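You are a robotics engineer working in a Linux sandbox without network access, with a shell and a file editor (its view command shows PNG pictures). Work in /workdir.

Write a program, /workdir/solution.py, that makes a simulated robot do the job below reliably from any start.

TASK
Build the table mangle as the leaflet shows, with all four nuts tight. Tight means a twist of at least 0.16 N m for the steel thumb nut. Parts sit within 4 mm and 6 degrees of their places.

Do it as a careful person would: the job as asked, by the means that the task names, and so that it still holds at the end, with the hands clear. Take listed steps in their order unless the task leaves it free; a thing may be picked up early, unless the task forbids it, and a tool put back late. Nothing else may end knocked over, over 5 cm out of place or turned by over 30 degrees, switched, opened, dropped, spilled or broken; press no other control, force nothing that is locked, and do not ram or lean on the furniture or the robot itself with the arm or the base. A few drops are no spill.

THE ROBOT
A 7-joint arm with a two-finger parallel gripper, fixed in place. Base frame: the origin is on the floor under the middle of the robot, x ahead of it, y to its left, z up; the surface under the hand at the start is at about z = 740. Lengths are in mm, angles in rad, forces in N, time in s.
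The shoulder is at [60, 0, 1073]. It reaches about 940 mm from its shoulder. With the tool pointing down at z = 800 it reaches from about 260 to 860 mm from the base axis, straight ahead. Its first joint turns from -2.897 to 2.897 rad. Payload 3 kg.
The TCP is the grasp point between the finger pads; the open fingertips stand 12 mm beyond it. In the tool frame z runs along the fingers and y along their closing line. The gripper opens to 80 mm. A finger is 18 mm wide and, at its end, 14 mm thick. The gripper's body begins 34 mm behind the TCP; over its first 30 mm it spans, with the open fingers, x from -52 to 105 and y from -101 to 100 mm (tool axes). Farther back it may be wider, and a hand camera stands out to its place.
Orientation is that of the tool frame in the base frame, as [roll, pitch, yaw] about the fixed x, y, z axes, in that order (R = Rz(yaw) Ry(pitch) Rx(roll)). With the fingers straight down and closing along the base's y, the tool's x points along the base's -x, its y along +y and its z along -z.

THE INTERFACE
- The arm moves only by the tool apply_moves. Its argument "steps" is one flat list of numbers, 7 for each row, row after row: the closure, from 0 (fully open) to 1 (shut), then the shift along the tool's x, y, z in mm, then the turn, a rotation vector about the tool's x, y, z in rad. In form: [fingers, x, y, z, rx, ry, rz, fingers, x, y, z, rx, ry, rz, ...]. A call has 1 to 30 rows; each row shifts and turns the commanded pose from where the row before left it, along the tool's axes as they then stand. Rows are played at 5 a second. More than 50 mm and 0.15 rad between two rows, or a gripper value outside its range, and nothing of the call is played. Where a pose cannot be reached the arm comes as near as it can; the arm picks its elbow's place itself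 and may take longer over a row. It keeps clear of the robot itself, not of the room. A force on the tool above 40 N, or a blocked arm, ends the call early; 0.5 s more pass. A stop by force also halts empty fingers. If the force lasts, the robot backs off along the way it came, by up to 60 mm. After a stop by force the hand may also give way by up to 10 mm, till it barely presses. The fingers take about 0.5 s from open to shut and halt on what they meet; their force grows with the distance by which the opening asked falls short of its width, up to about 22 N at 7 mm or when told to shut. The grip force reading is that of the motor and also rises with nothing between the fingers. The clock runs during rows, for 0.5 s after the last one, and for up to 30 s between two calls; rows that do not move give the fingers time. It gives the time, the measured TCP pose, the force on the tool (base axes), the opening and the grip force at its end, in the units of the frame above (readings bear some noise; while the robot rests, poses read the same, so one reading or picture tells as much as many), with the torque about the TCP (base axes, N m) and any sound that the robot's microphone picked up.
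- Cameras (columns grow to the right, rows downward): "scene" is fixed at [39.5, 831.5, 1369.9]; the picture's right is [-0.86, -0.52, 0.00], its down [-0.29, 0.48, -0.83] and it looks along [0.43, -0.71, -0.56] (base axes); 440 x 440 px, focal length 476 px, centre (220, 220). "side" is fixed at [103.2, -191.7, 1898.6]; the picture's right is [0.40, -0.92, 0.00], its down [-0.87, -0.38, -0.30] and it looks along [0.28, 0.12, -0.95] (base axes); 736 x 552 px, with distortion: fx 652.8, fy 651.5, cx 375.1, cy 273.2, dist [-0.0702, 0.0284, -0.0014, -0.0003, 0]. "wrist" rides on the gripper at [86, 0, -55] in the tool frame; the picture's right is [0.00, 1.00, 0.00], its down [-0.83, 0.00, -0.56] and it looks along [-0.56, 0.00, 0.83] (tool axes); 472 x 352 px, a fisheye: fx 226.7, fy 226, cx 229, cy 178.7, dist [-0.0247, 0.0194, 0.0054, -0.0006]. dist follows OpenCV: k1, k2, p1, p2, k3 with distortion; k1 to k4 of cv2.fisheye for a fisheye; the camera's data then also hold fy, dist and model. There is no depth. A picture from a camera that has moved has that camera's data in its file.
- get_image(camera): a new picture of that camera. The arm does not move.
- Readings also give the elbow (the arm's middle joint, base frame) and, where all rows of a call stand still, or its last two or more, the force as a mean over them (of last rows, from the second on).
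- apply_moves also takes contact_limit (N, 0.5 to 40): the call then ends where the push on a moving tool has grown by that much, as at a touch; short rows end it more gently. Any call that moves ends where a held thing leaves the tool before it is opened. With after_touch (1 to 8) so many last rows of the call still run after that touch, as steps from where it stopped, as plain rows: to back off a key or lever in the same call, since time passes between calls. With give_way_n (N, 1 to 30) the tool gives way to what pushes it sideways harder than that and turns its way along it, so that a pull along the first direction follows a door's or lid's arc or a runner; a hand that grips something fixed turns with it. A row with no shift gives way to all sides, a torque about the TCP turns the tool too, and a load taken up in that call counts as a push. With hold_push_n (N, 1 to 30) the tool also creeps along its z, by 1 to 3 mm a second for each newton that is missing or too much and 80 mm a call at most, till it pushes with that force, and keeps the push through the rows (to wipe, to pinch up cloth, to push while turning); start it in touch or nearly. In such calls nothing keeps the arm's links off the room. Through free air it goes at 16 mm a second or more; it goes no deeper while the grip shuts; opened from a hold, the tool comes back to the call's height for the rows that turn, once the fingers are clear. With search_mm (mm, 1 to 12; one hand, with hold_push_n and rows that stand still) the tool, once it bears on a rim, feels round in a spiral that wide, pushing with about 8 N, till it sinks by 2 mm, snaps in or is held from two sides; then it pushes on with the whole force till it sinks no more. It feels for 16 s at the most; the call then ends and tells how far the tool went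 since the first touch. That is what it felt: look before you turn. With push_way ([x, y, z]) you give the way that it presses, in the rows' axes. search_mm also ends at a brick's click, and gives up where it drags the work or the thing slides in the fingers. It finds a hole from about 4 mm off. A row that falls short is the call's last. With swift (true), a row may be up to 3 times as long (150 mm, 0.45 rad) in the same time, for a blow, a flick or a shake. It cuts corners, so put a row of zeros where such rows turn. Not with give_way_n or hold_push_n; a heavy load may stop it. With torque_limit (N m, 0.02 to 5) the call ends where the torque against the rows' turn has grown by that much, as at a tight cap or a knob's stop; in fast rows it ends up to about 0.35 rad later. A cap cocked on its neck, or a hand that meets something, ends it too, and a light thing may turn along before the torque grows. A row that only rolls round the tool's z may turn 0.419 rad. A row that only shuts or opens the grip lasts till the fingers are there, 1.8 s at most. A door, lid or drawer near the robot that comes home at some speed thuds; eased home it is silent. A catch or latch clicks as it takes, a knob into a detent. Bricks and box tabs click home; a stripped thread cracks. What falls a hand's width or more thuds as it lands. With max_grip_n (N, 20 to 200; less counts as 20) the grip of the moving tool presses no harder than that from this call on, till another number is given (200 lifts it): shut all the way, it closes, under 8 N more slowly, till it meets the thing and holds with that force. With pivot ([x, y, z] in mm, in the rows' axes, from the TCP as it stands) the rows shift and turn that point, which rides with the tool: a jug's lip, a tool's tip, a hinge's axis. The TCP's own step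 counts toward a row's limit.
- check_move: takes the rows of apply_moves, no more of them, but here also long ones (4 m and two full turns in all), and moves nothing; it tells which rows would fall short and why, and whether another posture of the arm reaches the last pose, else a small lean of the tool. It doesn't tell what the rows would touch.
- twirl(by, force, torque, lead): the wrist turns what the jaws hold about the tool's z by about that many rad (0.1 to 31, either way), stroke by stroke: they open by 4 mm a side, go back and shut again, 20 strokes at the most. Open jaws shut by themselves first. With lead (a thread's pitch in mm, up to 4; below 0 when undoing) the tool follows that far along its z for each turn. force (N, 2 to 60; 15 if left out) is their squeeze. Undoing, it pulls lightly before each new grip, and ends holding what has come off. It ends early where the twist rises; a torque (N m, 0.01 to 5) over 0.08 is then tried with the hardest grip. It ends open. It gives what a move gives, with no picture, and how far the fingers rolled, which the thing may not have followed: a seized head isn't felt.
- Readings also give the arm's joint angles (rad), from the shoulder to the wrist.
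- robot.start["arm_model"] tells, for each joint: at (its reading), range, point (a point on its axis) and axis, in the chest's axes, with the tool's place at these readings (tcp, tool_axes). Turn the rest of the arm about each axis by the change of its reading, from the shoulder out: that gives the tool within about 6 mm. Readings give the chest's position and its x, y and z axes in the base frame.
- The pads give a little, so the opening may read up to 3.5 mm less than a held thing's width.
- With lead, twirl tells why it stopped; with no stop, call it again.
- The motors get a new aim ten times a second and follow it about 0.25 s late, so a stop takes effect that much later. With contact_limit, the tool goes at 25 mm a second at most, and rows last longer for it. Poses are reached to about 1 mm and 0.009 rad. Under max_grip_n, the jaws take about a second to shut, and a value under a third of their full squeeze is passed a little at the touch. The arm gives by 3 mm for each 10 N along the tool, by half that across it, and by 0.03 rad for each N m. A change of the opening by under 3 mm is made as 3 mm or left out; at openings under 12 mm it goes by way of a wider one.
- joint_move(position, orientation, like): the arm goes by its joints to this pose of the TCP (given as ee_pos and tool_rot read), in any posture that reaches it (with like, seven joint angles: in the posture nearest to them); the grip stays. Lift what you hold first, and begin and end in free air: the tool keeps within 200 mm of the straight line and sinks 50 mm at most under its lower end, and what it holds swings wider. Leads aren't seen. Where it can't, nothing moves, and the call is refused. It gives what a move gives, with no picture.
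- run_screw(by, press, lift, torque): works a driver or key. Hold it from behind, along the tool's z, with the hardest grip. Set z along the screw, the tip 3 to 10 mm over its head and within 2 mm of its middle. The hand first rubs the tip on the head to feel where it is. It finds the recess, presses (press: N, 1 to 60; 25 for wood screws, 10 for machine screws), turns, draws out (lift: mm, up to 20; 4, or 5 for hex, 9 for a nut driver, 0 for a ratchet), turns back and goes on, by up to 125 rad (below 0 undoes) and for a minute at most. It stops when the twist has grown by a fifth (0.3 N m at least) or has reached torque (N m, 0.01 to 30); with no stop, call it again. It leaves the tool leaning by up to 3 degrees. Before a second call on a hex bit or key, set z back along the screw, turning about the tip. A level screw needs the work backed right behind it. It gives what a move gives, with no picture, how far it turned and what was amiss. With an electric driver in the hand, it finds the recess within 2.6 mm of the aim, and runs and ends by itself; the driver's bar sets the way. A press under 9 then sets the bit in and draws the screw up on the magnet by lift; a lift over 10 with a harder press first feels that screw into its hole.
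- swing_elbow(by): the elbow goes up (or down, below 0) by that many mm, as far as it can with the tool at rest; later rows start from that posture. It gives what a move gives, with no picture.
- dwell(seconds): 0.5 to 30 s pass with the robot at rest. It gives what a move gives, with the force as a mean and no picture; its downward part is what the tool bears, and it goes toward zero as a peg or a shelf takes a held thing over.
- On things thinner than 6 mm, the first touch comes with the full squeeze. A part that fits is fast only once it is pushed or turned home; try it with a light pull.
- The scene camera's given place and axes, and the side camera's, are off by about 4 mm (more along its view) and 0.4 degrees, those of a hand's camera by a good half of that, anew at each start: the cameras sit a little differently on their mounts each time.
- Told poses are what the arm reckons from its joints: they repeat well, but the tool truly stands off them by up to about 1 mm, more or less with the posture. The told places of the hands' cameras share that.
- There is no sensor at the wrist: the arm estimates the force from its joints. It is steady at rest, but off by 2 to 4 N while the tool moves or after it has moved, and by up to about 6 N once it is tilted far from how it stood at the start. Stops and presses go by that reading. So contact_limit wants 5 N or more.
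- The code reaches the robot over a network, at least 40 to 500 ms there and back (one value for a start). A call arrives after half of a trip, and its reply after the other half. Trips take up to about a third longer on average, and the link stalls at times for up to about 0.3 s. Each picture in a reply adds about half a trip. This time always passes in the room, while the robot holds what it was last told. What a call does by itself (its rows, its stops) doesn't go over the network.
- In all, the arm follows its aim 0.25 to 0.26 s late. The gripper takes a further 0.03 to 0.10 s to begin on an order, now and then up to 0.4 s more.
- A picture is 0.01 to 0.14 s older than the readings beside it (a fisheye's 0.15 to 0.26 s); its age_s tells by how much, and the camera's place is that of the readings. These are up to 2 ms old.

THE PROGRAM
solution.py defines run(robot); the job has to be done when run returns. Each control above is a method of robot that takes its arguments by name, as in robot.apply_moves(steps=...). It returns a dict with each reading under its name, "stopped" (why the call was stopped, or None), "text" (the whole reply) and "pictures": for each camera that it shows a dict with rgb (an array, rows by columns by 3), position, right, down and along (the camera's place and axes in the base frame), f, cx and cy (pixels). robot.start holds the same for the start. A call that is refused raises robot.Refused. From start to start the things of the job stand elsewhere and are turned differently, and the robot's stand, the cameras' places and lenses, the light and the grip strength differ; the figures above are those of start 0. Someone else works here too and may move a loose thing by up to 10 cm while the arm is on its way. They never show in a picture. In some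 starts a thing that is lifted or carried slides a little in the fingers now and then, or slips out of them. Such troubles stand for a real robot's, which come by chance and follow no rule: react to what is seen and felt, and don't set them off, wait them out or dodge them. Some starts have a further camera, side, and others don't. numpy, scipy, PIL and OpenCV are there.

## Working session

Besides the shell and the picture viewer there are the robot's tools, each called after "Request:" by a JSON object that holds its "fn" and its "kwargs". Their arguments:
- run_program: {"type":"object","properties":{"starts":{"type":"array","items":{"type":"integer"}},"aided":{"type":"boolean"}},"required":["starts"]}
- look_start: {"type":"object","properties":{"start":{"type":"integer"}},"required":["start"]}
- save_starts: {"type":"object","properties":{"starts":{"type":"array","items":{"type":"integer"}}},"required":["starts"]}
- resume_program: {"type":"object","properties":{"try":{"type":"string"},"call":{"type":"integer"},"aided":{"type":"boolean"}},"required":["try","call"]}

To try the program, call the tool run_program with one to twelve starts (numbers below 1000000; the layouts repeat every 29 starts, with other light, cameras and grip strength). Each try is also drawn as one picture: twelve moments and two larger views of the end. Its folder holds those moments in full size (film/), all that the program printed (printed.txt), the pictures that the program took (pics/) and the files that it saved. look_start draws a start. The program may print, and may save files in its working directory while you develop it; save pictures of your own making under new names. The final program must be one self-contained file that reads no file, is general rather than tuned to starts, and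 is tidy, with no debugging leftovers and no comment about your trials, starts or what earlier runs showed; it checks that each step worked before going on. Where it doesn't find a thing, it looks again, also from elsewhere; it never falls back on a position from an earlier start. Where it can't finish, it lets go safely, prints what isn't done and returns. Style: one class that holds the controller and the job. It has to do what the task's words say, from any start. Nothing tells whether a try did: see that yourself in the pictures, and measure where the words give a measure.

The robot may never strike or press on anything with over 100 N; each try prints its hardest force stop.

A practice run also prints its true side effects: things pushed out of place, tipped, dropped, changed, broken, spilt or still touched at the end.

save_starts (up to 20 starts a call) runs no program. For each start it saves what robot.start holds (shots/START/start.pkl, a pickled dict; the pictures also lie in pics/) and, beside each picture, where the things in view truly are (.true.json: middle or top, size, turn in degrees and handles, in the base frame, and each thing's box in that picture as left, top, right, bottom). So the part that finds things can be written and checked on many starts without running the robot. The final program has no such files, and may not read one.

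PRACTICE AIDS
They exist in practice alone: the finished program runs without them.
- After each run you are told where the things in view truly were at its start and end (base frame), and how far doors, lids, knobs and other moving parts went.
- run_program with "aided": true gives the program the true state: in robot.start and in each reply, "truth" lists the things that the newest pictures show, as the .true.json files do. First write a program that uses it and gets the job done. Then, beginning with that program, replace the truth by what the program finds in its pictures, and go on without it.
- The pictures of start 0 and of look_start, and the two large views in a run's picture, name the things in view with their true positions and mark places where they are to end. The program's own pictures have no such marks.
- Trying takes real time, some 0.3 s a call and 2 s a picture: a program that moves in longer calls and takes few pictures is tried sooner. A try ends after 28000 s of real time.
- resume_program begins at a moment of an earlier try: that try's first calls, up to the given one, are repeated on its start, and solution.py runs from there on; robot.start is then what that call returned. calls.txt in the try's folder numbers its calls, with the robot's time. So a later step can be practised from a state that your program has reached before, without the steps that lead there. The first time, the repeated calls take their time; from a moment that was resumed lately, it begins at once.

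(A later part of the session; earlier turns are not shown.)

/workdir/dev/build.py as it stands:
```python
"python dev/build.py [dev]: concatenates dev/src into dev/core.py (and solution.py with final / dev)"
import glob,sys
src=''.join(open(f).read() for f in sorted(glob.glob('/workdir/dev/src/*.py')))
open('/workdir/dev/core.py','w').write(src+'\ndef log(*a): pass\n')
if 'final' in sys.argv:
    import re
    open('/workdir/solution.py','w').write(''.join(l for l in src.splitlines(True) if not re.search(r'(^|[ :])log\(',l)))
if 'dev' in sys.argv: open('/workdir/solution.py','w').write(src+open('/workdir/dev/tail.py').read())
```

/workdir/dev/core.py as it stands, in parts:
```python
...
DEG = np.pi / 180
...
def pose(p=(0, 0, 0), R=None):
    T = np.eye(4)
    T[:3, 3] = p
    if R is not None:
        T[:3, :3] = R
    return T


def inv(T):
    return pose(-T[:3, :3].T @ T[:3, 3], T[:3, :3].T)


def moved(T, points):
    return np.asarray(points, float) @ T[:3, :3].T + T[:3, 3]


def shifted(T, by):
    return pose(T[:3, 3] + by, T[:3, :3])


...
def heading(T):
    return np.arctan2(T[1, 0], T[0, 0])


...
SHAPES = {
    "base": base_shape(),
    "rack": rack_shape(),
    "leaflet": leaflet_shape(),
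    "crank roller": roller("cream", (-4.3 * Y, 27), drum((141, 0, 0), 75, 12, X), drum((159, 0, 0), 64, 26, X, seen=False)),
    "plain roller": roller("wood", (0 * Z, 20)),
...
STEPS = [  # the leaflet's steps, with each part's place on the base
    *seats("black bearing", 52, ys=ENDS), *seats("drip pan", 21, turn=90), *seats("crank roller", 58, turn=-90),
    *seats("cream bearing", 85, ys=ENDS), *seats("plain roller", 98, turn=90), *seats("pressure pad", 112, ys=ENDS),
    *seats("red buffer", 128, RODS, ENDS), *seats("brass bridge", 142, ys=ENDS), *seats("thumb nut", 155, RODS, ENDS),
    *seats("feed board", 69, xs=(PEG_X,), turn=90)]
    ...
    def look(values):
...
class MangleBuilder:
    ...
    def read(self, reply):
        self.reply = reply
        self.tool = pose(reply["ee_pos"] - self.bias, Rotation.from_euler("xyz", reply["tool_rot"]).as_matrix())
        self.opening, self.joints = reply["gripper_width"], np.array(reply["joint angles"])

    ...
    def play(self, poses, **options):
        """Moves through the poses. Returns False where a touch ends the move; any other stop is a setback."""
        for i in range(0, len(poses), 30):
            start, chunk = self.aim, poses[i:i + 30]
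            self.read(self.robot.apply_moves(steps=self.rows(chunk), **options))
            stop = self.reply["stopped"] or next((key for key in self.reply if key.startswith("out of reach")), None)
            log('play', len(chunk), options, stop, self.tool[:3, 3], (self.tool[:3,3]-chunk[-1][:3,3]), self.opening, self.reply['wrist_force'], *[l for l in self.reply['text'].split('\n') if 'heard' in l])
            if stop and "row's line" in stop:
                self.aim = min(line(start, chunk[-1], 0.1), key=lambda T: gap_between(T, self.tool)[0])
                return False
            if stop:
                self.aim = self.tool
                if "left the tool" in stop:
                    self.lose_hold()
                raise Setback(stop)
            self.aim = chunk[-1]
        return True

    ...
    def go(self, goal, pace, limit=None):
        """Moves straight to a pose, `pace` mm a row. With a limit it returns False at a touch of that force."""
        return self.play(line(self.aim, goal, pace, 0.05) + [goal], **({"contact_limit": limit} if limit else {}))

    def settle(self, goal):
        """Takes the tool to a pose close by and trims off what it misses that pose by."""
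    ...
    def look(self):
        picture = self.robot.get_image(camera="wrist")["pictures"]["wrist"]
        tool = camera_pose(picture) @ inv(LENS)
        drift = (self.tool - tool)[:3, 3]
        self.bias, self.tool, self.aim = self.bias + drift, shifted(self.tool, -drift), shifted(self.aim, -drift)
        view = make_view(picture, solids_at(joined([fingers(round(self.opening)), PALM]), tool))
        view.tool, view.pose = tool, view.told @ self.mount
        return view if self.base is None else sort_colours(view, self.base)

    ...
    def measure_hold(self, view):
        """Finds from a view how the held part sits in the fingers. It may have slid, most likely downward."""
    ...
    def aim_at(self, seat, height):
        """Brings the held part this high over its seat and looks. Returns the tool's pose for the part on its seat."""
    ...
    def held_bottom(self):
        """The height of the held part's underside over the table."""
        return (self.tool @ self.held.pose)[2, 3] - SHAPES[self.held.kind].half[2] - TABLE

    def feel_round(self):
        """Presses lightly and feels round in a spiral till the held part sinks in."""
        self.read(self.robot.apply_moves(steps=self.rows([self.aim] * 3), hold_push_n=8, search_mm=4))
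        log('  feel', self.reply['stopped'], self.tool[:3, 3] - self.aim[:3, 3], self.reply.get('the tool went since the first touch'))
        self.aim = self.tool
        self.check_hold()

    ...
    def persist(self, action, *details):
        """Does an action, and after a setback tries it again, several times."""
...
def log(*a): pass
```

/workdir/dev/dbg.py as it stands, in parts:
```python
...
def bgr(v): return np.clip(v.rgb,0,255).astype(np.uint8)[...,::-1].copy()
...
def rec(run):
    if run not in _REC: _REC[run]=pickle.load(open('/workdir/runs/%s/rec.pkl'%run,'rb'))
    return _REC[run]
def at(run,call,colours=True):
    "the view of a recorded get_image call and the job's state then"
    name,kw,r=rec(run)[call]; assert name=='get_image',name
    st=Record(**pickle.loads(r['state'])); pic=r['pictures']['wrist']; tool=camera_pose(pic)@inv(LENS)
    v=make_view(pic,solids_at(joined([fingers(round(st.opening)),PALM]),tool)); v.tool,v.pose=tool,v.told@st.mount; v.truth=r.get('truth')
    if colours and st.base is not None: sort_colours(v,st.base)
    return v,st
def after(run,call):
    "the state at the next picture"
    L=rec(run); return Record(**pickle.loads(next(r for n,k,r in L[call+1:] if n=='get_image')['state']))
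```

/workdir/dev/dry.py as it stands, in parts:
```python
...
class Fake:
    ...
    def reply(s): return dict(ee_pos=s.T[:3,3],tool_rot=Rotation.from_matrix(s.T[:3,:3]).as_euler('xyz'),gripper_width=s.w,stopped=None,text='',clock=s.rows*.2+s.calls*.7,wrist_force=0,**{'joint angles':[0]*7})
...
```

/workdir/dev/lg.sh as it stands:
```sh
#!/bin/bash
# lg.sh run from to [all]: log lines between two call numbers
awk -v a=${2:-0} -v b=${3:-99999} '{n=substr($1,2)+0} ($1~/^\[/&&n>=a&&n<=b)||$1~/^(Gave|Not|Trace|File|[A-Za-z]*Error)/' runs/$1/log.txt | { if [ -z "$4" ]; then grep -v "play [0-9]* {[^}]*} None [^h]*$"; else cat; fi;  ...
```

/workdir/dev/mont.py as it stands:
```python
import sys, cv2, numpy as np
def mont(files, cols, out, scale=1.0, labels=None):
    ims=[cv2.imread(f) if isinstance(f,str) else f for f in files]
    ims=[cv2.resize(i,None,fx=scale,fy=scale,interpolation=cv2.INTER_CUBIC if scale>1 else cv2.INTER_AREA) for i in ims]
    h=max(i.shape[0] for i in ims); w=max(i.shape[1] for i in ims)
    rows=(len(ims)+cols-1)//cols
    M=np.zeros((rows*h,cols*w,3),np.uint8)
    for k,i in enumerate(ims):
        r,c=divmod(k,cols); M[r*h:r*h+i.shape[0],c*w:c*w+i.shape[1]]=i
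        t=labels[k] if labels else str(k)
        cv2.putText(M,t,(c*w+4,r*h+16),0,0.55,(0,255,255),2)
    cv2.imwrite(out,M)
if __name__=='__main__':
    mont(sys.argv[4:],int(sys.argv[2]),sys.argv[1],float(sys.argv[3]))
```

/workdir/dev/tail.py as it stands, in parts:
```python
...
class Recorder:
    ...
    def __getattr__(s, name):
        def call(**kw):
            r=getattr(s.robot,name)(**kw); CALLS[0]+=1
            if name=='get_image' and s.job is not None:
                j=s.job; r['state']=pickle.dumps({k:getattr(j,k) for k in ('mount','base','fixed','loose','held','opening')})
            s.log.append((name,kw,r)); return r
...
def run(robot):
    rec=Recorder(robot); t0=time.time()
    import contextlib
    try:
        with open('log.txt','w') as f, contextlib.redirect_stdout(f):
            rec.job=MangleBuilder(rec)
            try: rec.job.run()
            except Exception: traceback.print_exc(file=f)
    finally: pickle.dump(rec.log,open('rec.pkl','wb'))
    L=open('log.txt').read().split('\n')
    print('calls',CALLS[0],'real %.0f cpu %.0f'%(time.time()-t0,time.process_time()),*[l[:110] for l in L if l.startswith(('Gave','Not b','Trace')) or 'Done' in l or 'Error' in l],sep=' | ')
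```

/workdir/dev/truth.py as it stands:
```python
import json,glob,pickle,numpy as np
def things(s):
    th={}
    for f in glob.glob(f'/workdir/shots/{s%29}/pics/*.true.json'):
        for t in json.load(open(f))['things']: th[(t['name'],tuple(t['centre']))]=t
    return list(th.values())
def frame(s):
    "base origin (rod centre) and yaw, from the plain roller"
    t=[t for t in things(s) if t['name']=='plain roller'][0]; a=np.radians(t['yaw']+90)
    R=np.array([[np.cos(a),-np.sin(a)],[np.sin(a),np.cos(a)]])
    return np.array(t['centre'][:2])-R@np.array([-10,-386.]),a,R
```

```bash
cd /workdir; cat dev/src/d_detect.py
```

```text
# ---------------------------------------------------------------- finding things

REAL = 0.8  # the least merit of a part that counts as seen


def tints(rgb):
    """Red and blue against green, and the brightness, all as logarithms."""
    r, g, b = np.moveaxis(np.log(rgb + 6), -1, 0)
    return np.stack([r - g, b - g, g], -1)


def is_green(view):
    red, blue, _ = np.moveaxis(tints(view.rgb), -1, 0)
    return (red + blue < -0.42) & (red < -0.2) & (blue < -0.08)


def search_patch(views, masks, size, lay, seeds):
    """Finds a rectangle that the masks show. It is laid by `lay` at an (x, y, heading) near one of the seeds."""
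    grid = np.array(list(itertools.product(np.linspace(-1, 1, 9), repeat=2)))
    inner, border = grid * (np.array(size) / 2 - 8), grid[np.abs(grid).max(1) == 1] * (np.array(size) / 2 + 12)
    points = moved(lay, np.pad(np.r_[inner, border], ((0, 0), (0, 1))))
    sign = np.r_[np.full(len(inner), 1 / len(inner)), np.full(len(border), -0.7 / len(border))]
    draws = np.random.default_rng(0)
    for width in (40, 20, 10, 5, 2):
        world = points @ np.swapaxes(rot(np.outer(seeds[:, 2], Z)), 1, 2) + (seeds * (1, 1, 0))[:, None]
        pixels = [project(view, world) for view in views]
        merit = sum(sample(mask.astype(np.float32), p) * in_frame(view, p) for view, mask, p in zip(views, masks, pixels)) @ sign
        best = seeds[np.argsort(-merit)[:12]]
        seeds = np.r_[best, np.repeat(best, 40, 0) + draws.normal(0, width, (40 * len(best), 3)) * (1, 1, 0.005)]
    return pose((*best[0, :2], TABLE), rot(Z * best[0, 2])), merit.max()


def find_base(views):
    """Roughly where the green base stands, its pegs toward the robot, or None."""
    masks, draws = [is_green(view) for view in views], np.random.default_rng(0)
    points = np.concatenate([on_level(view, np.argwhere(mask)[:, ::-1], TABLE + PLATE) for view, mask in zip(views, masks)])
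    points = points[np.abs(np.linalg.norm((points - SHOULDER)[:, :2], axis=1) - 550) < 350]
    if len(points) < 100:
        return None
    seeds = np.c_[draws.choice(points, 2000)[:, :2], draws.uniform(0, np.pi, 2000)]
    T, merit = search_patch(views, masks, (124, 300), pose((0, 0, TABLE + PLATE)), seeds)
    T = T @ HALF_TURNS[int(T[:3, 0] @ (T[:3, 3] - SHOULDER) < 0)]
    return T @ pose((14, 0, 0)) if merit > 0.4 else None


def fit_mount(base, mount, views):
    """Fits the base and the camera's mount together, from several starts lest the fit catch on wrong edges."""
    best, draws = Record(pose=base, mount=mount, score=-1), np.random.default_rng(0)
    for scatter in (0, 0, 3, 3, 3, 3, 3, 3, 3, 3):
        noise = draws.normal(0, scatter, (2, 3))
        result = fit(SHAPES["base"], shifted(best.pose, noise[0] * (1, 1, 0)), views, (3, 3, 0.5, 0, 0, 0.01), search=6,
                     mount=best.mount @ pose(noise[1]))
        if result.score > best.score + 0.01:
            best = result
    return best


def find_leaflet(views, base):
    """The pose of the leaflet, which stands behind the base, or None."""
    draws = np.random.default_rng(0)
    points = moved(base, draws.uniform((80, -400, 0), (400, 400, 0), (1500, 3)))
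    seeds = np.c_[points[:, :2], heading(base) + draws.uniform(-0.6, 0.6, 1500)]
    lay = pose((0, 0, TABLE), LEAFLET_LEAN) @ pose((LEAFLET[0] / 2, 0, 0))
    T, _ = search_patch(views, [view.colours["paper"] for view in views], LEAFLET, lay, seeds)
    result = fit(SHAPES["leaflet"], T, views, (10, 10, 0, 0, 0, 0.03), search=12)
    return result if result.score > 0.4 else None


def covered(view, solids, grow):
    """The pixels whose rays meet any of the solids."""
    height, width = view.rgb.shape[:2]
    eye, ways = view.pose[:3, 3], view.fan @ view.pose[:3, :3].T
    distance = np.linalg.norm(solids.centre - eye, axis=1)
    cone = np.arcsin(np.minimum((np.linalg.norm(solids.half, axis=1) + 2 * grow) / distance, 1))
    mask = (ways @ unit(solids.centre - eye).T > np.where(cone < 1.5, np.cos(cone), -1)).any(2)
    mask[mask] = hidden(solids, eye, eye + 2000 * ways[mask], grow)
    return cv2.resize(mask.astype(np.uint8), (width, height), interpolation=cv2.INTER_NEAREST) > 0


def sort_colours(view, base):
    """Adds to the view a mask for each colour, judged against the table top round each pixel."""
    height, width = view.rgb.shape[:2]
    grid = np.stack(np.meshgrid(np.arange(width), np.arange(height)), -1)
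    view.fan = rays(view, grid[::2, ::2] + 0.5) @ view.pose[:3, :3]
    view.open = in_frame(view, grid, 1) & (view.hand is None or ~covered(view, view.hand, 1.5))
    ground = moved(inv(base), on_level(view, grid, TABLE))
    tint = tints(view.rgb)
    greyish = view.open & (np.abs(tint[..., :2] - (-0.1, 0.02)) < (0.16, 0.17)).all(2) & (tint[..., 2] > 4)
    near = greyish & (np.abs(ground[..., :2]) < (230, 600)).all(2)
    usual = np.median(tint[near if near.sum() > 500 else view.open], 0)
    table = usual
    for size in (20, 8):
        like = (view.open & (np.abs(tint - table) < (0.06, 0.08, 0.45)).all(2)).astype(np.float32)[..., None]
        sums = cv2.GaussianBlur(np.concatenate([tint * like, like], 2)[::4, ::4], (0, 0), size / 2)
        sums = cv2.resize(sums, (width, height))
        table = (sums[..., :3] + 0.02 * table) / (sums[..., 3:] + 0.02)
    red, blue, light = np.moveaxis(tint - table, -1, 0)
    warm = red - blue
    view.colours = {name: mask & view.open for name, mask in {
        "table": (np.abs(red) < 0.07) & (np.abs(blue) < 0.1) & (light > -0.6) & (light < 0.2),
        "red": (red > 0.45) & (blue > -0.45),
        "blue": (blue - red > 0.4) & (blue > 0.15),
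        "green": (red + blue < -0.35) & (red < -0.17) & (blue < -0.08),
        "yellow": (blue < -0.34) & (red > 0.08) & (red < 0.62),
        "black": (light < -0.72) & (red > -0.13) & (red < 0.3) & (np.abs(blue) < 0.25),
        "cream": (warm > 0.15) & (blue > -0.45) & (red > 0.02) & (red < 0.3) & (light > -0.55),
        "paper": (red > 0.02) & (red < 0.3) & (blue > -0.3) & (light > 0.1),
    }.items()}
    view.colours["wood"] = view.colours["yellow"] | view.colours["cream"]
    view.colours["steel"] = view.open & ~np.any([view.colours[c] for c in ("table", "red", "blue", "green", "yellow")], 0)
    top = cv2.morphologyEx(view.colours["table"].astype(np.uint8), cv2.MORPH_OPEN, np.ones((9, 9)))
    if top.any():
        cv2.fillConvexPoly(top, cv2.convexHull(cv2.findNonZero(top)), 1)
    view.over_table, view.shades = (top > 0) | (np.abs(ground[..., :2]) < (130, 200)).all(2), {}
    return view


def solids_of(things):
    return joined([solids_at(SHAPES[thing.kind].solids, thing.pose) for thing in things])


def evidence(view, colour, known):
    """+1 where the view shows the colour and no known thing accounts for it, -1 where it shows open ground, else 0."""
    shown, blank = view.colours[colour], ~view.open
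    for thing in known:
        key = thing.kind, thing.pose.tobytes()
        if key not in view.shades:
            view.shades[key] = covered(view, solids_of([thing]), 6 if thing.kind == "leaflet" else 2)
        alike = thing.kind in ("leaflet", "crank roller") or thing.kind != "base" and colour in (
            SHAPES[thing.kind].colour, "steel", "cream", "black", "wood", "yellow")
        blank = blank | view.shades[key] & (alike | ~shown)
    return np.where(blank, 0, np.where(shown, 1, -1)).astype(np.float32)


def outline_match(shape, poses, views, images, margin=3.0):
    """For each pose: how well its outline bounds the evidence, from -2 to 1, and how many whole views that rests on."""
    total, sighted = np.zeros((2, len(poses)))
    body = shape.body @ np.swapaxes(poses[:, :3, :3], 1, 2) + poses[:, None, :3, 3]
    for view, image in zip(views, images):
        which = np.flatnonzero(np.linalg.norm((project(view, poses[:, :3, 3]) - view.centre) / view.focal, axis=1) < 1.15)
        if not len(which):
            continue
        corners = body[which] - view.pose[:3, 3]
        sight = unit(corners.mean(1))
        right = unit(np.cross(view.pose[:3, 1], sight))
        flat = corners @ np.stack([right, np.cross(sight, right), sight], -1)
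        outermost = np.argmax(flat[..., :2] / np.maximum(flat[..., 2:], 1) @ ring(12)[:, :2].T, axis=1)
        polygon = np.take_along_axis(corners, outermost[..., None], 1)
        side = np.roll(polygon, -1, 1) - polygon
        out = np.cross(side, sight[:, None])
        length = np.linalg.norm(out, axis=2)[..., None]
        points = (polygon + view.pose[:3, 3])[:, :, None] + side[:, :, None] * np.array([[0.17], [0.5], [0.83]])
        inner, outer = (project(view, points + depth * unit(out)[:, :, None]) for depth in (-margin, margin))
        inner, outer = (sample(image, p) * in_frame(view, p, 0) for p in (inner, outer))
        share = length / (3 * length.sum(1, keepdims=True) + 1e-9)
        total[which] += (share * (inner - np.maximum(outer, 0))).sum((1, 2))
        sighted[which] += (share * np.abs(inner)).sum((1, 2))
    return total / (sighted + 0.15), sighted


def laid(rest, steps):
    """A resting pose shifted and turned by each of the steps."""
    poses = np.tile(rest, (len(steps), 1, 1))
    poses[:, :3, :3] = rot(steps[:, 3:] * Z) @ rot(steps[:, 3:] * (1, 1, 0)) @ rest[:3, :3]
    poses[:, :3, 3] += steps[:, :3]
    return poses


def ranked(shape, rest, steps, views, images, coarseness):
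    """The steps in the order of how well they lay the shape on the evidence."""
    match, sighted = outline_match(shape, laid(rest, steps), views, images, 3 + coarseness * 0.55 * (shape.half[1] - 3))
    return steps[np.argsort(-match * (1 - 0.5 / (1 + sighted)))]


def guess_pose(shape, rest, views, images, spot, tumbled):
    """The pose near a spot whose outline best bounds the evidence. A tumbled part may lie higher up and aslant."""
    draws, (length, width, _) = np.random.default_rng(0), shape.half
    spread = np.array([0.2 * length + 2, 0.3 * width + 2, 8 * tumbled, 0.3 * tumbled, 0.3 * tumbled, 0.6 * width / length])
    steps = np.tile(spot + (0, 0, 12 * tumbled, 0, 0, 0), (600 if tumbled else 160, 1))
    steps[::2, 5] = draws.uniform(0, 2 * np.pi, len(steps) // 2)
    for coarseness in np.geomspace(1.2, 0.15, 9 if tumbled else 6):
        noise = draws.normal(0, coarseness, steps.shape) * spread
        noise[:, :3] = np.einsum("nij,nj->ni", rot(steps[:, 3:] * Z), noise[:, :3])
        best = ranked(shape, rest, np.r_[steps[::10], steps + noise], views, images, min(coarseness, 1))[:8]
        steps = np.repeat(best, 30 if tumbled else 10, 0)
    return laid(rest, best)[0]


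def likely_spots(shape, views, images):
    """Distinct places on the table, with headings, where the evidence suggests the shape; the likeliest first."""
    draws, seeds = np.random.default_rng(0), []
    for view, image in zip(views, images):
        fresh = cv2.erode(((image > 0) & view.over_table).astype(np.uint8), np.ones((2, 2)))
        _, labels, stats, _ = cv2.connectedComponentsWithStats(fresh)
        for label in np.flatnonzero(stats[1:, cv2.CC_STAT_AREA] >= 8) + 1:
            points = on_level(view, draws.choice(np.argwhere(labels == label), 100)[:, ::-1], shape.rests[0][2, 3])
            distance = np.median(np.linalg.norm(points - view.pose[:3, 3], axis=1))
            area = stats[label, cv2.CC_STAT_AREA] * (distance / view.focal[0]) ** 2
            if distance < 650 and area > 0.4 * shape.half[0] * shape.half[1]:
                x, y = np.linalg.eigh(np.cov(points[:, :2].T))[1][:, 1]
                turns = np.arctan2(y, x) + draws.normal(0, 1, 100) * np.resize((0.1, 2), 100)
                slide = draws.uniform(-1, 1, 100) * (shape.half[0] - shape.half[1]) * np.resize((0.2, 0.8, 0.8), 100)
                points = np.where(np.resize((True, False, False), (100, 1)), points.mean(0), points)
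                seeds += list(np.c_[points[:, :2] + slide[:, None] * np.c_[np.cos(turns), np.sin(turns)], np.zeros((100, 3)), turns])
    spots = ranked(shape, shape.rests[0], draws.permutation(seeds)[:4000], views, images, 1) if seeds else []
    while len(spots):
        yield spots[0]
        spots = spots[np.linalg.norm(spots[:, :2] - spots[0, :2], axis=1) > 0.4 * shape.half[0] + 12]


def best_views(shape, T, views, others, count=4):
    """The views that show most of a shape, and show it largest."""
    worth = [visible_edges(shape, T, view, others).weight.sum() / np.linalg.norm(view.pose[:3, 3] - T[:3, 3]) for view in views]
    return [views[i] for i in np.argsort(worth)[::-1][:count] if worth[i] > 0]


def refine(kind, T, views, known, tumbled=False):
    """Fits a loose part's edges near T. The result's merit is near 1 for a real part and lower for a false one."""
    shape, others = SHAPES[kind], solids_of(known)
    lean = 0.06 if tumbled else 0.01 * (shape.form == "roller")
    spread = (3, 3, 2 if lean else 0.5, lean, lean, 2.5 / shape.half[0])
    chosen = best_views(shape, T, views, others)
    result = fit(shape, T, chosen, spread, others=others, search=5)
    fits = [result] + [fit(shape, result.pose @ turn, chosen, spread, others=others) for turn in shape.lookalikes]
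    result = max(fits, key=lambda one: one.count * (one.score - 0.35) + 2 * (one is result))
    match = outline_match(shape, result.pose[None], views, [evidence(view, shape.colour, known) for view in views])[0][0]
    core = moved(result.pose, np.r_[[0 * Z], 0.6 * shape.hull])
    buried = inside(solids_of([thing for thing in known if thing.kind != "drip pan"]), core).any()
    result.merit = result.score * result.count / (result.count + 15) + 0.5 * match - buried
    result.tumbled = tumbled
    return result


def identify(kind, spot, views, known, images, tumbled):
    """The best fit of a part near a spot among the ways it may lie, or None. A tie goes to the upright one."""
    shape, fits = SHAPES[kind], []
    for rest in shape.rests:
        T = guess_pose(shape, rest, views, images, spot, tumbled)
        if outline_match(shape, T[None], views, images)[0][0] > 0.3:
            fits += [refine(kind, pose(T[:3, 3], rot(Z * turn) @ T[:3, :3]), views, known, tumbled)
                     for turn in (0, np.pi)[:1 + (kind == "crank roller")]]
    return max(fits, key=lambda result: result.merit + 0.08 * (result.pose[2, 2] > 0.9), default=None)


def find_part(kind, views, known, tumbled=False):
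    """The likeliest part of this kind that the views show besides the known things, the base first among them, or None."""
    images = [evidence(view, SHAPES[kind].colour, known) for view in views]
    best, base = Record(merit=REAL, pose=None), solids_of(known[:1])
    spots = (spot for spot in likely_spots(SHAPES[kind], views, images)
             if tumbled or not inside(base, np.array([[*spot[:2], TABLE + PLATE / 2]]))[0])
    for spot in itertools.islice(spots, 8):
        result = identify(kind, spot, views, known, images, tumbled)
        if result is not None and result.merit > best.merit:
            best = result
        if best.merit > REAL + 0.25:
            break
    return None if best.pose is None else best
```

```bash
cd /workdir; cat > dev/exp.py <<'E'
"python dev/exp.py RUN CALL experiment.py : solution.py that goes on from the state at the first picture after CALL"
from dbg import *
import base64, zlib
run,call,path=sys.argv[1],int(sys.argv[2]),sys.argv[3]
L=rec(run); st=vars(after(run,call))
if 'outline' not in st:
    full=max((pickle.loads(r['state']) for n,k,r in L[:120] if n=='get_image'),key=lambda s:len(s['loose']))
    st['outline']=ConvexHull(np.concatenate([moved(t.pose,SHAPES[t.kind].hull) for t in full['fixed'][:1]+full['loose']])[:,:2]).equations
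st['done']=sum(t.kind not in('base','leaflet','rack') for t in st['fixed'])
st['closure']=next(k['steps'][-7] for n,k,r in L[call::-1] if n=='apply_moves')
st.pop('opening'); st.pop('left',None)
blob=base64.b64encode(zlib.compress(pickle.dumps(st))).decode()
src=open('/workdir/dev/core.py').read()+open('/workdir/dev/tail.py').read().replace('try: rec.job.run()','try: restore(rec.job); experiment(rec.job)')
src+='''
def restore(j):
    import base64, zlib
    st=pickle.loads(zlib.decompress(base64.b64decode(%r)))
    j.left=list(STEPS[st.pop('done'):]); vars(j).update(st)
    j.read(j.robot.dwell(seconds=0.5)); j.aim=j.tool; j.look()
def truth(j,name):
    r=j.robot.get_image(camera='wrist')
    return [(moved(inv(j.base),t['centre']).round(1),t.get('tilt'),round(t['yaw']-heading(j.base)/DEG,1)) for t in r.get('truth',[]) if t['name']==name]
def go_on(j,n=99):
    for seat in list(j.left)[:n]:
        log('STEP', len(STEPS) - len(j.left), seat.kind, 'clock', j.reply['clock']); j.persist(j.build,seat)
    log('Done')
'''%blob+open(path).read()
open('/workdir/solution.py','w').write(src)
E
cp solution.py dev/bak/solution024.py
sed -i "s/for k in ('mount','base','fixed','loose','held','opening')/for k in ('mount','base','fixed','loose','held','opening','outline','lost','unconfirmed')/" dev/tail.py
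cat > dev/x_pan.py <<'E'
def experiment(j):
    seat=j.left[0]
    for off in [(0,2.3),(0,6),(0,0),(0,-1.5),(3,2.3),(-4.5,2.3),(-4.5,6),(0,2.3)]:
        goal=j.aim_at(seat,33); goal=shifted(goal,j.base[:3,:3]@(*off,0))
        j.settle(shifted(goal,Z*30)); log('OFF',off,truth(j,'drip pan'))
        j.go(shifted(goal,Z*1),1.5,10); log('down',(j.tool[:3,3]-goal[:3,3])@j.base[:3,:3],truth(j,'drip pan'))
        j.feel_round(); log('felt',(j.tool[:3,3]-goal[:3,3])@j.base[:3,:3],j.reply['wrist_force'],j.reply['clock'],truth(j,'drip pan'))
        j.measure_hold(j.look()); log('tilt',(j.tool@j.held.pose)[2,:2]/DEG,j.held_bottom())
        j.go(shifted(j.aim,Z*33),4)
E
python dev/exp.py 024_start328 155 dev/x_pan.py
```

```text
(no output)
```

Request:
{"fn": "resume_program", "kwargs": {"try": "024_start328", "call": 155, "aided": true}}

```text
start 328: the program ran to its end; ended at 451 s after 88 calls; force stops 0; side effects: hk mangle pan is still touched; picture: runs/025_start328/film.png
truly, at the start (base frame, mm): black bearing middle [651.0, 327.0, 752.0], turned -25.0 degrees; black bearing middle [380.0, 554.0, 752.0], turned 156.0 degrees; cream bearing middle [572.0, 473.0, 760.0], turned 153.0 degrees; cream bearing middle [228.0, 484.0, 760.0], turned -21.0 degrees; pressure pad middle [104.0, 555.0, 747.0], turned 54.0 degrees; pressure pad middle [265.0, 771.0, 747.0], turned -175.0 degrees; brass bridge middle [173.0, 400.0, 745.0], turned -80.0 degrees; brass bridge middle [462.0, 706.0, 745.0], turned 68.0 degrees; red buffer middle [270.0, 665.0, 749.0], turned 56.0 degrees; red buffer middle [477.0, 485.0, 749.0], turned -121.0 degrees; red buffer middle [485.0, 534.0, 749.0], turned -153.0 degrees; red buffer middle [279.0, 572.0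, 749.0], turned -113.0 degrees; crank roller middle [730.0, 127.0, 784.0], turned -45.0 degrees; plain roller middle [792.0, 34.0, 784.0], turned -45.0 degrees; drip pan middle [321.0, 264.0, 749.0], turned 135.0 degrees; feed board middle [477.0, 84.0, 747.0], turned -51.0 degrees
truly, at the end (base frame, mm): black bearing middle [604.0, 236.0, 792.0], turned 135.0 degrees; black bearing middle [449.0, 392.0, 792.0], turned 137.0 degrees; cream bearing middle [572.0, 473.0, 760.0], turned 153.0 degrees; cream bearing middle [228.0, 484.0, 760.0], turned -21.0 degrees; pressure pad middle [104.0, 555.0, 747.0], turned 54.0 degrees; pressure pad middle [265.0, 771.0, 747.0], turned -175.0 degrees; brass bridge middle [173.0, 400.0, 745.0], turned -80.0 degrees; brass bridge middle [462.0, 706.0, 745.0], turned 68.0 degrees; red buffer middle [270.0, 665.0, 749.0], turned 56.0 degrees; red buffer middle [477.0, 485.0, 749.0], turned -121.0 degrees; red buffer middle [485.0, 534.0, 749.0], turned -153.0 degrees; red buffer middle [279.0, 572.0, 749.0], turned -113.0 degrees; crank roller middle [730.0, 127.0, 784.0], turned -45.0 degrees; plain roller middle [792.0, 34.0, 784.0], turned -45.0 degrees; drip pan middle [525.0, 313.0, 794.0], turned 135.0 degrees; feed board middle [477.0, 84.0, 747.0], turned -51.0 degrees
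calls | 88 | real 216 cpu 8
```

```bash
cd /workdir; grep -v "play\|slid" runs/025_start328/log.txt | sed 's/  */ /g; s/array//g' | cut -c1-200; python - <<'E'
import sys; sys.path.insert(0,'/workdir/dev')
from dbg import *
for n,k,r in rec('025_start328'):
    if k.get('search_mm'): print([l for l in r['text'].split('\n') if 'first touch' in l or 'stopped' in l or 'felt' in l])
E
```

```text
[3] hold 0.65 n115 [ 0. 0. -0.3] [ 0. 0.1 -0.1]
[3] base 0.78 n54 [ 0. -0.4 -0.1]
[7] OFF (0, 2.3) [(([ 0.9, 1. , 49.7]), 1, np.float64(89.9))]
[9] down [ 0.9 -0. 1. ] [(([ 1.6, 0.3, 20.7]), 0, np.float64(89.9))]
[10] feel None [ 0.2 -0.4 -0.5] [-0.6, -1.4, -0.7]
[11] felt [-0.2 -0.4 0.5] [6.2, 5.0, 5.4] 282.3 [(([ 0.2, 0.3, 20.7]), 0, np.float64(88.9))]
[12] hold 0.79 n101 [ 0.4 0. -0.4] [-0. -0.7 -0.1]
[12] tilt [-0.1 0.2] 13.028032393167905
[14] hold 0.74 n101 [ 0.1 0.1 -0. ] [ 0. -0.1 0. ]
[14] base 0.74 n55 [ 0.2 -0.4 -0.2]
[18] OFF (0, 6) [(([ 0.2, 4.5, 48.7]), 0, np.float64(89.9))]
[20] down [-0.5 -0.7 3.8] [(([ 0.2, 4.5, 23.7]), 2, np.float64(89.9))]
[21] feel None [-3.9 3.6 -0.3] [-4.4, 4.1, -0.1]
[22] felt [-0.3 5.3 3.6] [-2.5, 2.4, 9.7] 310.9 [(([ 0.2, 10.2, 23.7]), 2, np.float64(90.9))]
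[23] hold 0.76 n101 [ 0. 0.1 -0.1] [-0. -0.7 0.1]
[23] tilt [-2.1 0.2] 16.350020589537394
[25] hold 0.72 n100 [-0. 0.1 -0.1] [-0. -0.1 0.2]
[25] base 0.79 n47 [ 0.3 -0.2 -0.1]
[29] OFF (0, 0) [(([ 1.6, -1.1, 49.7]), 0, np.float64(89.9))]
[31] down [0.2 0.4 1. ] [(([ 1.6, 0.3, 20.7]), 0, np.float64(89.9))]
[32] feel None [ 0.3 -0.7 -0.4] [0.5, -1.1, 0.0]
[33] felt [-0.3 -0.7 0.6] [4.1, 0.7, 7.4] 339.8 [(([ 0.9, -1.8, 20.7]), 0, np.float64(90.9))]
[34] hold 0.74 n101 [-0.1 -0.2 -0.1] [0. 0.1 0. ]
[34] tilt [-0.3 -0.1] 13.147844603969133
[36] hold 0.73 n102 [0.1 0.1 0.1] [0. 0.1 0.1]
[36] base 0.77 n57 [ 0. -0.9 -0. ]
[40] OFF (0, -1.5) [(([ 0.2, -2.5, 49.7]), 0, np.float64(89.9))]
[42] down [ 0. -0.5 4. ] [(([ 0.9, -3.2, 23.7]), 2, np.float64(89.9))]
[43] feel stopped in row 3: it sank and bears again, or is held from two sides; the commanded pose is now the measured one [-1.3 3.2 -0.2] [-1.8, 3.3, -3.0]
[44] felt [1.4 3.1 0.8] [0.5, -0.4, 0.1] 358.1 [(([ 2.3, 1. , 20.7]), 0, np.float64(89.9))]
[45] hold 0.70 n99 [-0.2 0.4 0.1] [-0. 0.7 0.1]
[45] tilt [-1.3 -0. ] 12.937373834714208
[47] hold 0.66 n99 [-0.4 0. 0.1] [-0. 0.3 0. ]
[47] base 0.77 n55 [ 0.1 -0.2 -0.1]
[50] OFF (3, 2.3) [(([ 4.4, 0.3, 49.7]), 1, np.float64(89.9))]
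[52] down [ 0.8 -0.4 6.4] [(([ 5.8, 0.3, 26.7]), 1, np.float64(89.9))]
[53] feel None [-0.9 -2.6 -1.3] [-2.2, -3.1, -1.2]
[54] felt [-2.5 -1.2 5.1] [1.4, 2.5, 7.1] 385.8 [(([ 2.3, -0.4, 24.7]), 2, np.float64(91.9))]
[55] hold 0.63 n99 [ 0. -0.1 0.1] [-0. -0.1 0. ]
[55] tilt [0.2 2.2] 17.616581768766878
[57] hold 0.67 n106 [ 0. 0.1 -0. ] [ 0. 0.1 -0.1]
[57] base 0.78 n56 [ 0. -0.3 -0.1]
[61] OFF (-4.5, 2.3) [(([-3.4, 1. , 48.7]), 0, np.float64(89.9))]
[63] down [0.4 0. 7.1] [(([-3.4, 1. , 26.7]), 0, np.float64(89.9))]
[64] feel stopped in row 3: it sank and bears again, or is held from two sides; the commanded pose is now the measured one [ 3.8 0.9 -6.1] [3.5, 0.5, -6.1]
[65] felt [ 3.3 -2.1 1. ] [0.3, 1.5, 1.2] 405.3 [(([ 0.2, -1.1, 20.7]), 0, np.float64(89.9))]
[66] hold 0.76 n100 [-0. -0.1 0. ] [ 0. -0.2 -0.1]
[66] tilt [-0.2 -0. ] 13.094810147861608
[68] hold 0.69 n100 [0. 0.1 0. ] [-0. 0. 0.]
[68] base 0.76 n54 [ 0.1 -0.5 -0. ]
[71] OFF (-4.5, 6) [(([-3.4, 5.2, 49.7]), 0, np.float64(89.9))]
[73] down [ 0.3 -0.4 7.2] [(([-2.7, 4.5, 26.7]), 0, np.float64(89.9))]
[74] feel stopped in row 3: it sank and bears again, or is held from two sides; the commanded pose is now the measured one [ 7.1 0.1 -5.7] [6.5, -0.3, -5.9]
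[75] felt [ 5.1 -5. 1.5] [0.3, 0.3, 3.1] 426.9 [(([ 1.6, 0.3, 20.7]), 0, np.float64(89.9))]
[76] hold 0.78 n109 [ 0.1 -0. -0.3] [ 0. 0.2 -0. ]
[76] tilt [-0.7 -0. ] 13.698156976082373
[78] hold 0.71 n101 [-0.1 0. 0.2] [0. 0.1 0.1]
[78] base 0.77 n56 [-0. -0.1 -0.1]
[82] OFF (0, 2.3) [(([ 0.9, 1. , 49.7]), 0, np.float64(89.9))]
[84] down [0.8 0.1 4.1] [(([ 1.6, 1.7, 23.7]), 2, np.float64(89.9))]
[85] feel stopped in row 3: it sank and bears again, or is held from two sides; the commanded pose is now the measured one [ 0. -2.1 -2.9] [-0.5, -2.6, -3.1]
[86] felt [-1.5 -1.5 1.2] [3.1, 2.1, 1.5] 447.6 [(([-0.6, -0.4, 20.7]), 0, np.float64(89.9))]
[87] hold 0.80 n100 [-0.1 -0.1 0.1] [ 0. -0.2 -0.1]
[87] tilt [-0.2 -0. ] 13.314751035644008
['the tool went since the first touch: [-0.6, -1.4, -0.7]']
['the tool went since the first touch: [-4.4, 4.1, -0.1]']
['the tool went since the first touch: [0.5, -1.1, 0.0]']
['the tool went since the first touch: [-1.8, 3.3, -3.0]', 'stopped in row 3: it sank and bears again, or is held from two sides; the commanded pose is now the measured one']
['the tool went since the first touch: [-2.2, -3.1, -1.2]']
['the tool went since the first touch: [3.5, 0.5, -6.1]', 'stopped in row 3: it sank and bears again, or is held from two sides; the commanded pose is now the measured one']
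['the tool went since the first touch: [6.5, -0.3, -5.9]', 'stopped in row 3: it sank and bears again, or is held from two sides; the commanded pose is now the measured one']
['the tool went since the first touch: [-0.5, -2.6, -3.1]', 'stopped in row 3: it sank and bears again, or is held from two sides; the commanded pose is now the measured one']
```

```bash
cd /workdir; dev/lg.sh 024_start336 60 150 | grep -v "play\|slid" | head -60; cat > dev/t60.py <<'E'
from dbg import *
run='024_start336'
st=after(run,142)
for t in st.fixed+st.loose: print(t.kind,(inv(st.base)@t.pose)[:3,3],t.pose[:3,3],t.pose[2,:3],'%.0f'%((heading(t.pose)-heading(st.base))/DEG))
print(heading(st.base)/DEG)
L=rec(run); idx=[i for i,(n,k,r) in enumerate(L) if n=='get_image' and i>120][:4]
ims=[cv2.resize(bgr(at(run,c,False)[0]),None,fx=2,fy=2,interpolation=cv2.INTER_CUBIC) for c in idx]
cv2.imwrite('/workdir/view/a.png',np.vstack([np.hstack(ims[:2]),np.hstack(ims[2:])]))
E
python dev/t60.py
```

```text
[66] LAY thumb nut [-130. -220. 8.7] [0. 0. 1.]
[70] TAKE black bearing [-195.5 251.2 12.8] w 24.0 38 lean 0 cost 0.4
[75] hover 1.24 0.90 [0.3 -1.3 -0.2]
[83] setback in install
[83] SETBACK row 6: the held thing left the tool
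[91] found black bearing 0.98 False [421.8 262.5 752.2] [0. -1. -0.]
[91] TAKE black bearing [100.6 164.3 13. ] w 24.0 38 lean 15 cost 2.5
[96] hover 1.18 0.88 [-0.1 -0.1 -0.2]
[103] LAY black bearing [-170. 280. 12.7] [0. 0. 1.]
[109] TAKE black bearing [-170. 280. 12.7] w 24.0 31 lean 0 cost 1.5
[114] hover 1.22 0.89 [0.4 -0.1 -0. ]
[123] hold 0.82 n85 [-0.3 0.1 -0.3] [0. -0.4 -0. ]
[123] base 0.72 n230 [-0.2 0. -0.2]
[126] let go at 24.738005156303984
[128] feel None [-0.8 -0.2 -80.5] [-1.0, -1.0, -80.2]
[135] seat 0.72 first 0.72 rest 0.33 n105 [0.3 -0.4 -0.3] 1.0 deg match 0.8
[135] STEP 1 black bearing clock 227.6
[135] SETBACK the black bearing cannot be taken up
[142] found black bearing 0.95 False [421.5 262.4 752. ] [0. -1. -0.]
[142] SETBACK the black bearing cannot be taken up
[149] found black bearing 0.98 False [421.2 262.3 751.8] [0. -1. -0.]
[149] SETBACK the black bearing cannot be taken up
Gave up: the black bearing cannot be taken up.
Not built in: black bearing, drip pan, crank roller, cream bearing, cream bearing, plain roller, pressure pad, pressure pad, red buffer, red buffer, red buffer, red buffe
base [0. 0. 0.] [543.63  48.64 739.29] [0. 0. 1.] 0
leaflet [275.88  30.15   0.71] [819.68  77.19 740.  ] [0. 0. 1.] 10
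rack [  -8.03 -275.74   43.97] [ 534.   -227.04  783.26] [ 0. -0.  1.] 0
black bearing [  0. 110.  52.] [544.27 158.64 791.29] [0. 0. 1.] 0
crank roller [  -8.03 -275.74   43.97] [ 534.   -227.04  783.26] [ 0. -0.  1.] 0
plain roller [  -7.5  -385.93   43.36] [ 533.89 -337.24  782.65] [-0.  0.  1.] 180
feed board [-162.68  -95.98    7.68] [380.39 -46.4  746.97] [0. 0. 1.] 82
drip pan [-142.67  100.75    9.75] [401.55 150.21 749.04] [0. 0. 1.] 100
pressure pad [ 95.92 282.     7.14] [641.19 330.08 746.44] [0. 0. 1.] 50
pressure pad [ 18.62 338.51   7.49] [564.21 387.04 746.79] [0. 0. 1.] 110
brass bridge [-99.92 461.9    5.24] [446.39 511.11 744.53] [0. 0. 1.] 92
brass bridge [-69.18 282.6    5.58] [476.09 331.64 744.87] [0. 0. 1.] -161
red buffer [-225.27   29.27    9.53] [318.54  79.22 748.83] [0. 0. 1.] -23
red buffer [-191.07  336.75    9.55] [354.52 386.49 748.85] [0. 0. 1.] 120
red buffer [-82.64 357.45   9.45] [463.07 406.57 748.74] [0. 0. 1.] 169
red buffer [-227.98  188.87    9.54] [316.75 238.84 748.84] [0. 0. 1.] -124
cream bearing [-33.13 223.43  20.84] [511.8  272.26 760.14] [0. 0. 1.] 13
cream bearing [116.91  21.71  20.77] [660.66  69.67 760.06] [0. 0. 1.] 110
thumb nut [-190.21 -263.59    8.32] [ 351.89 -213.84  747.61] [0. 0. 1.] 83
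thumb nut [-237.22 -126.92    8.72] [305.68 -76.9  748.01] [0. 0. 1.] 144
thumb nut [-184.96 -412.1     8.56] [ 356.28 -362.37  747.86] [0. 0. 1.] -97
thumb nut [-130.   -220.      8.71] [ 412.35 -170.6   748.  ] [0. 0. 1.] -168
-0.33274818723417554
```

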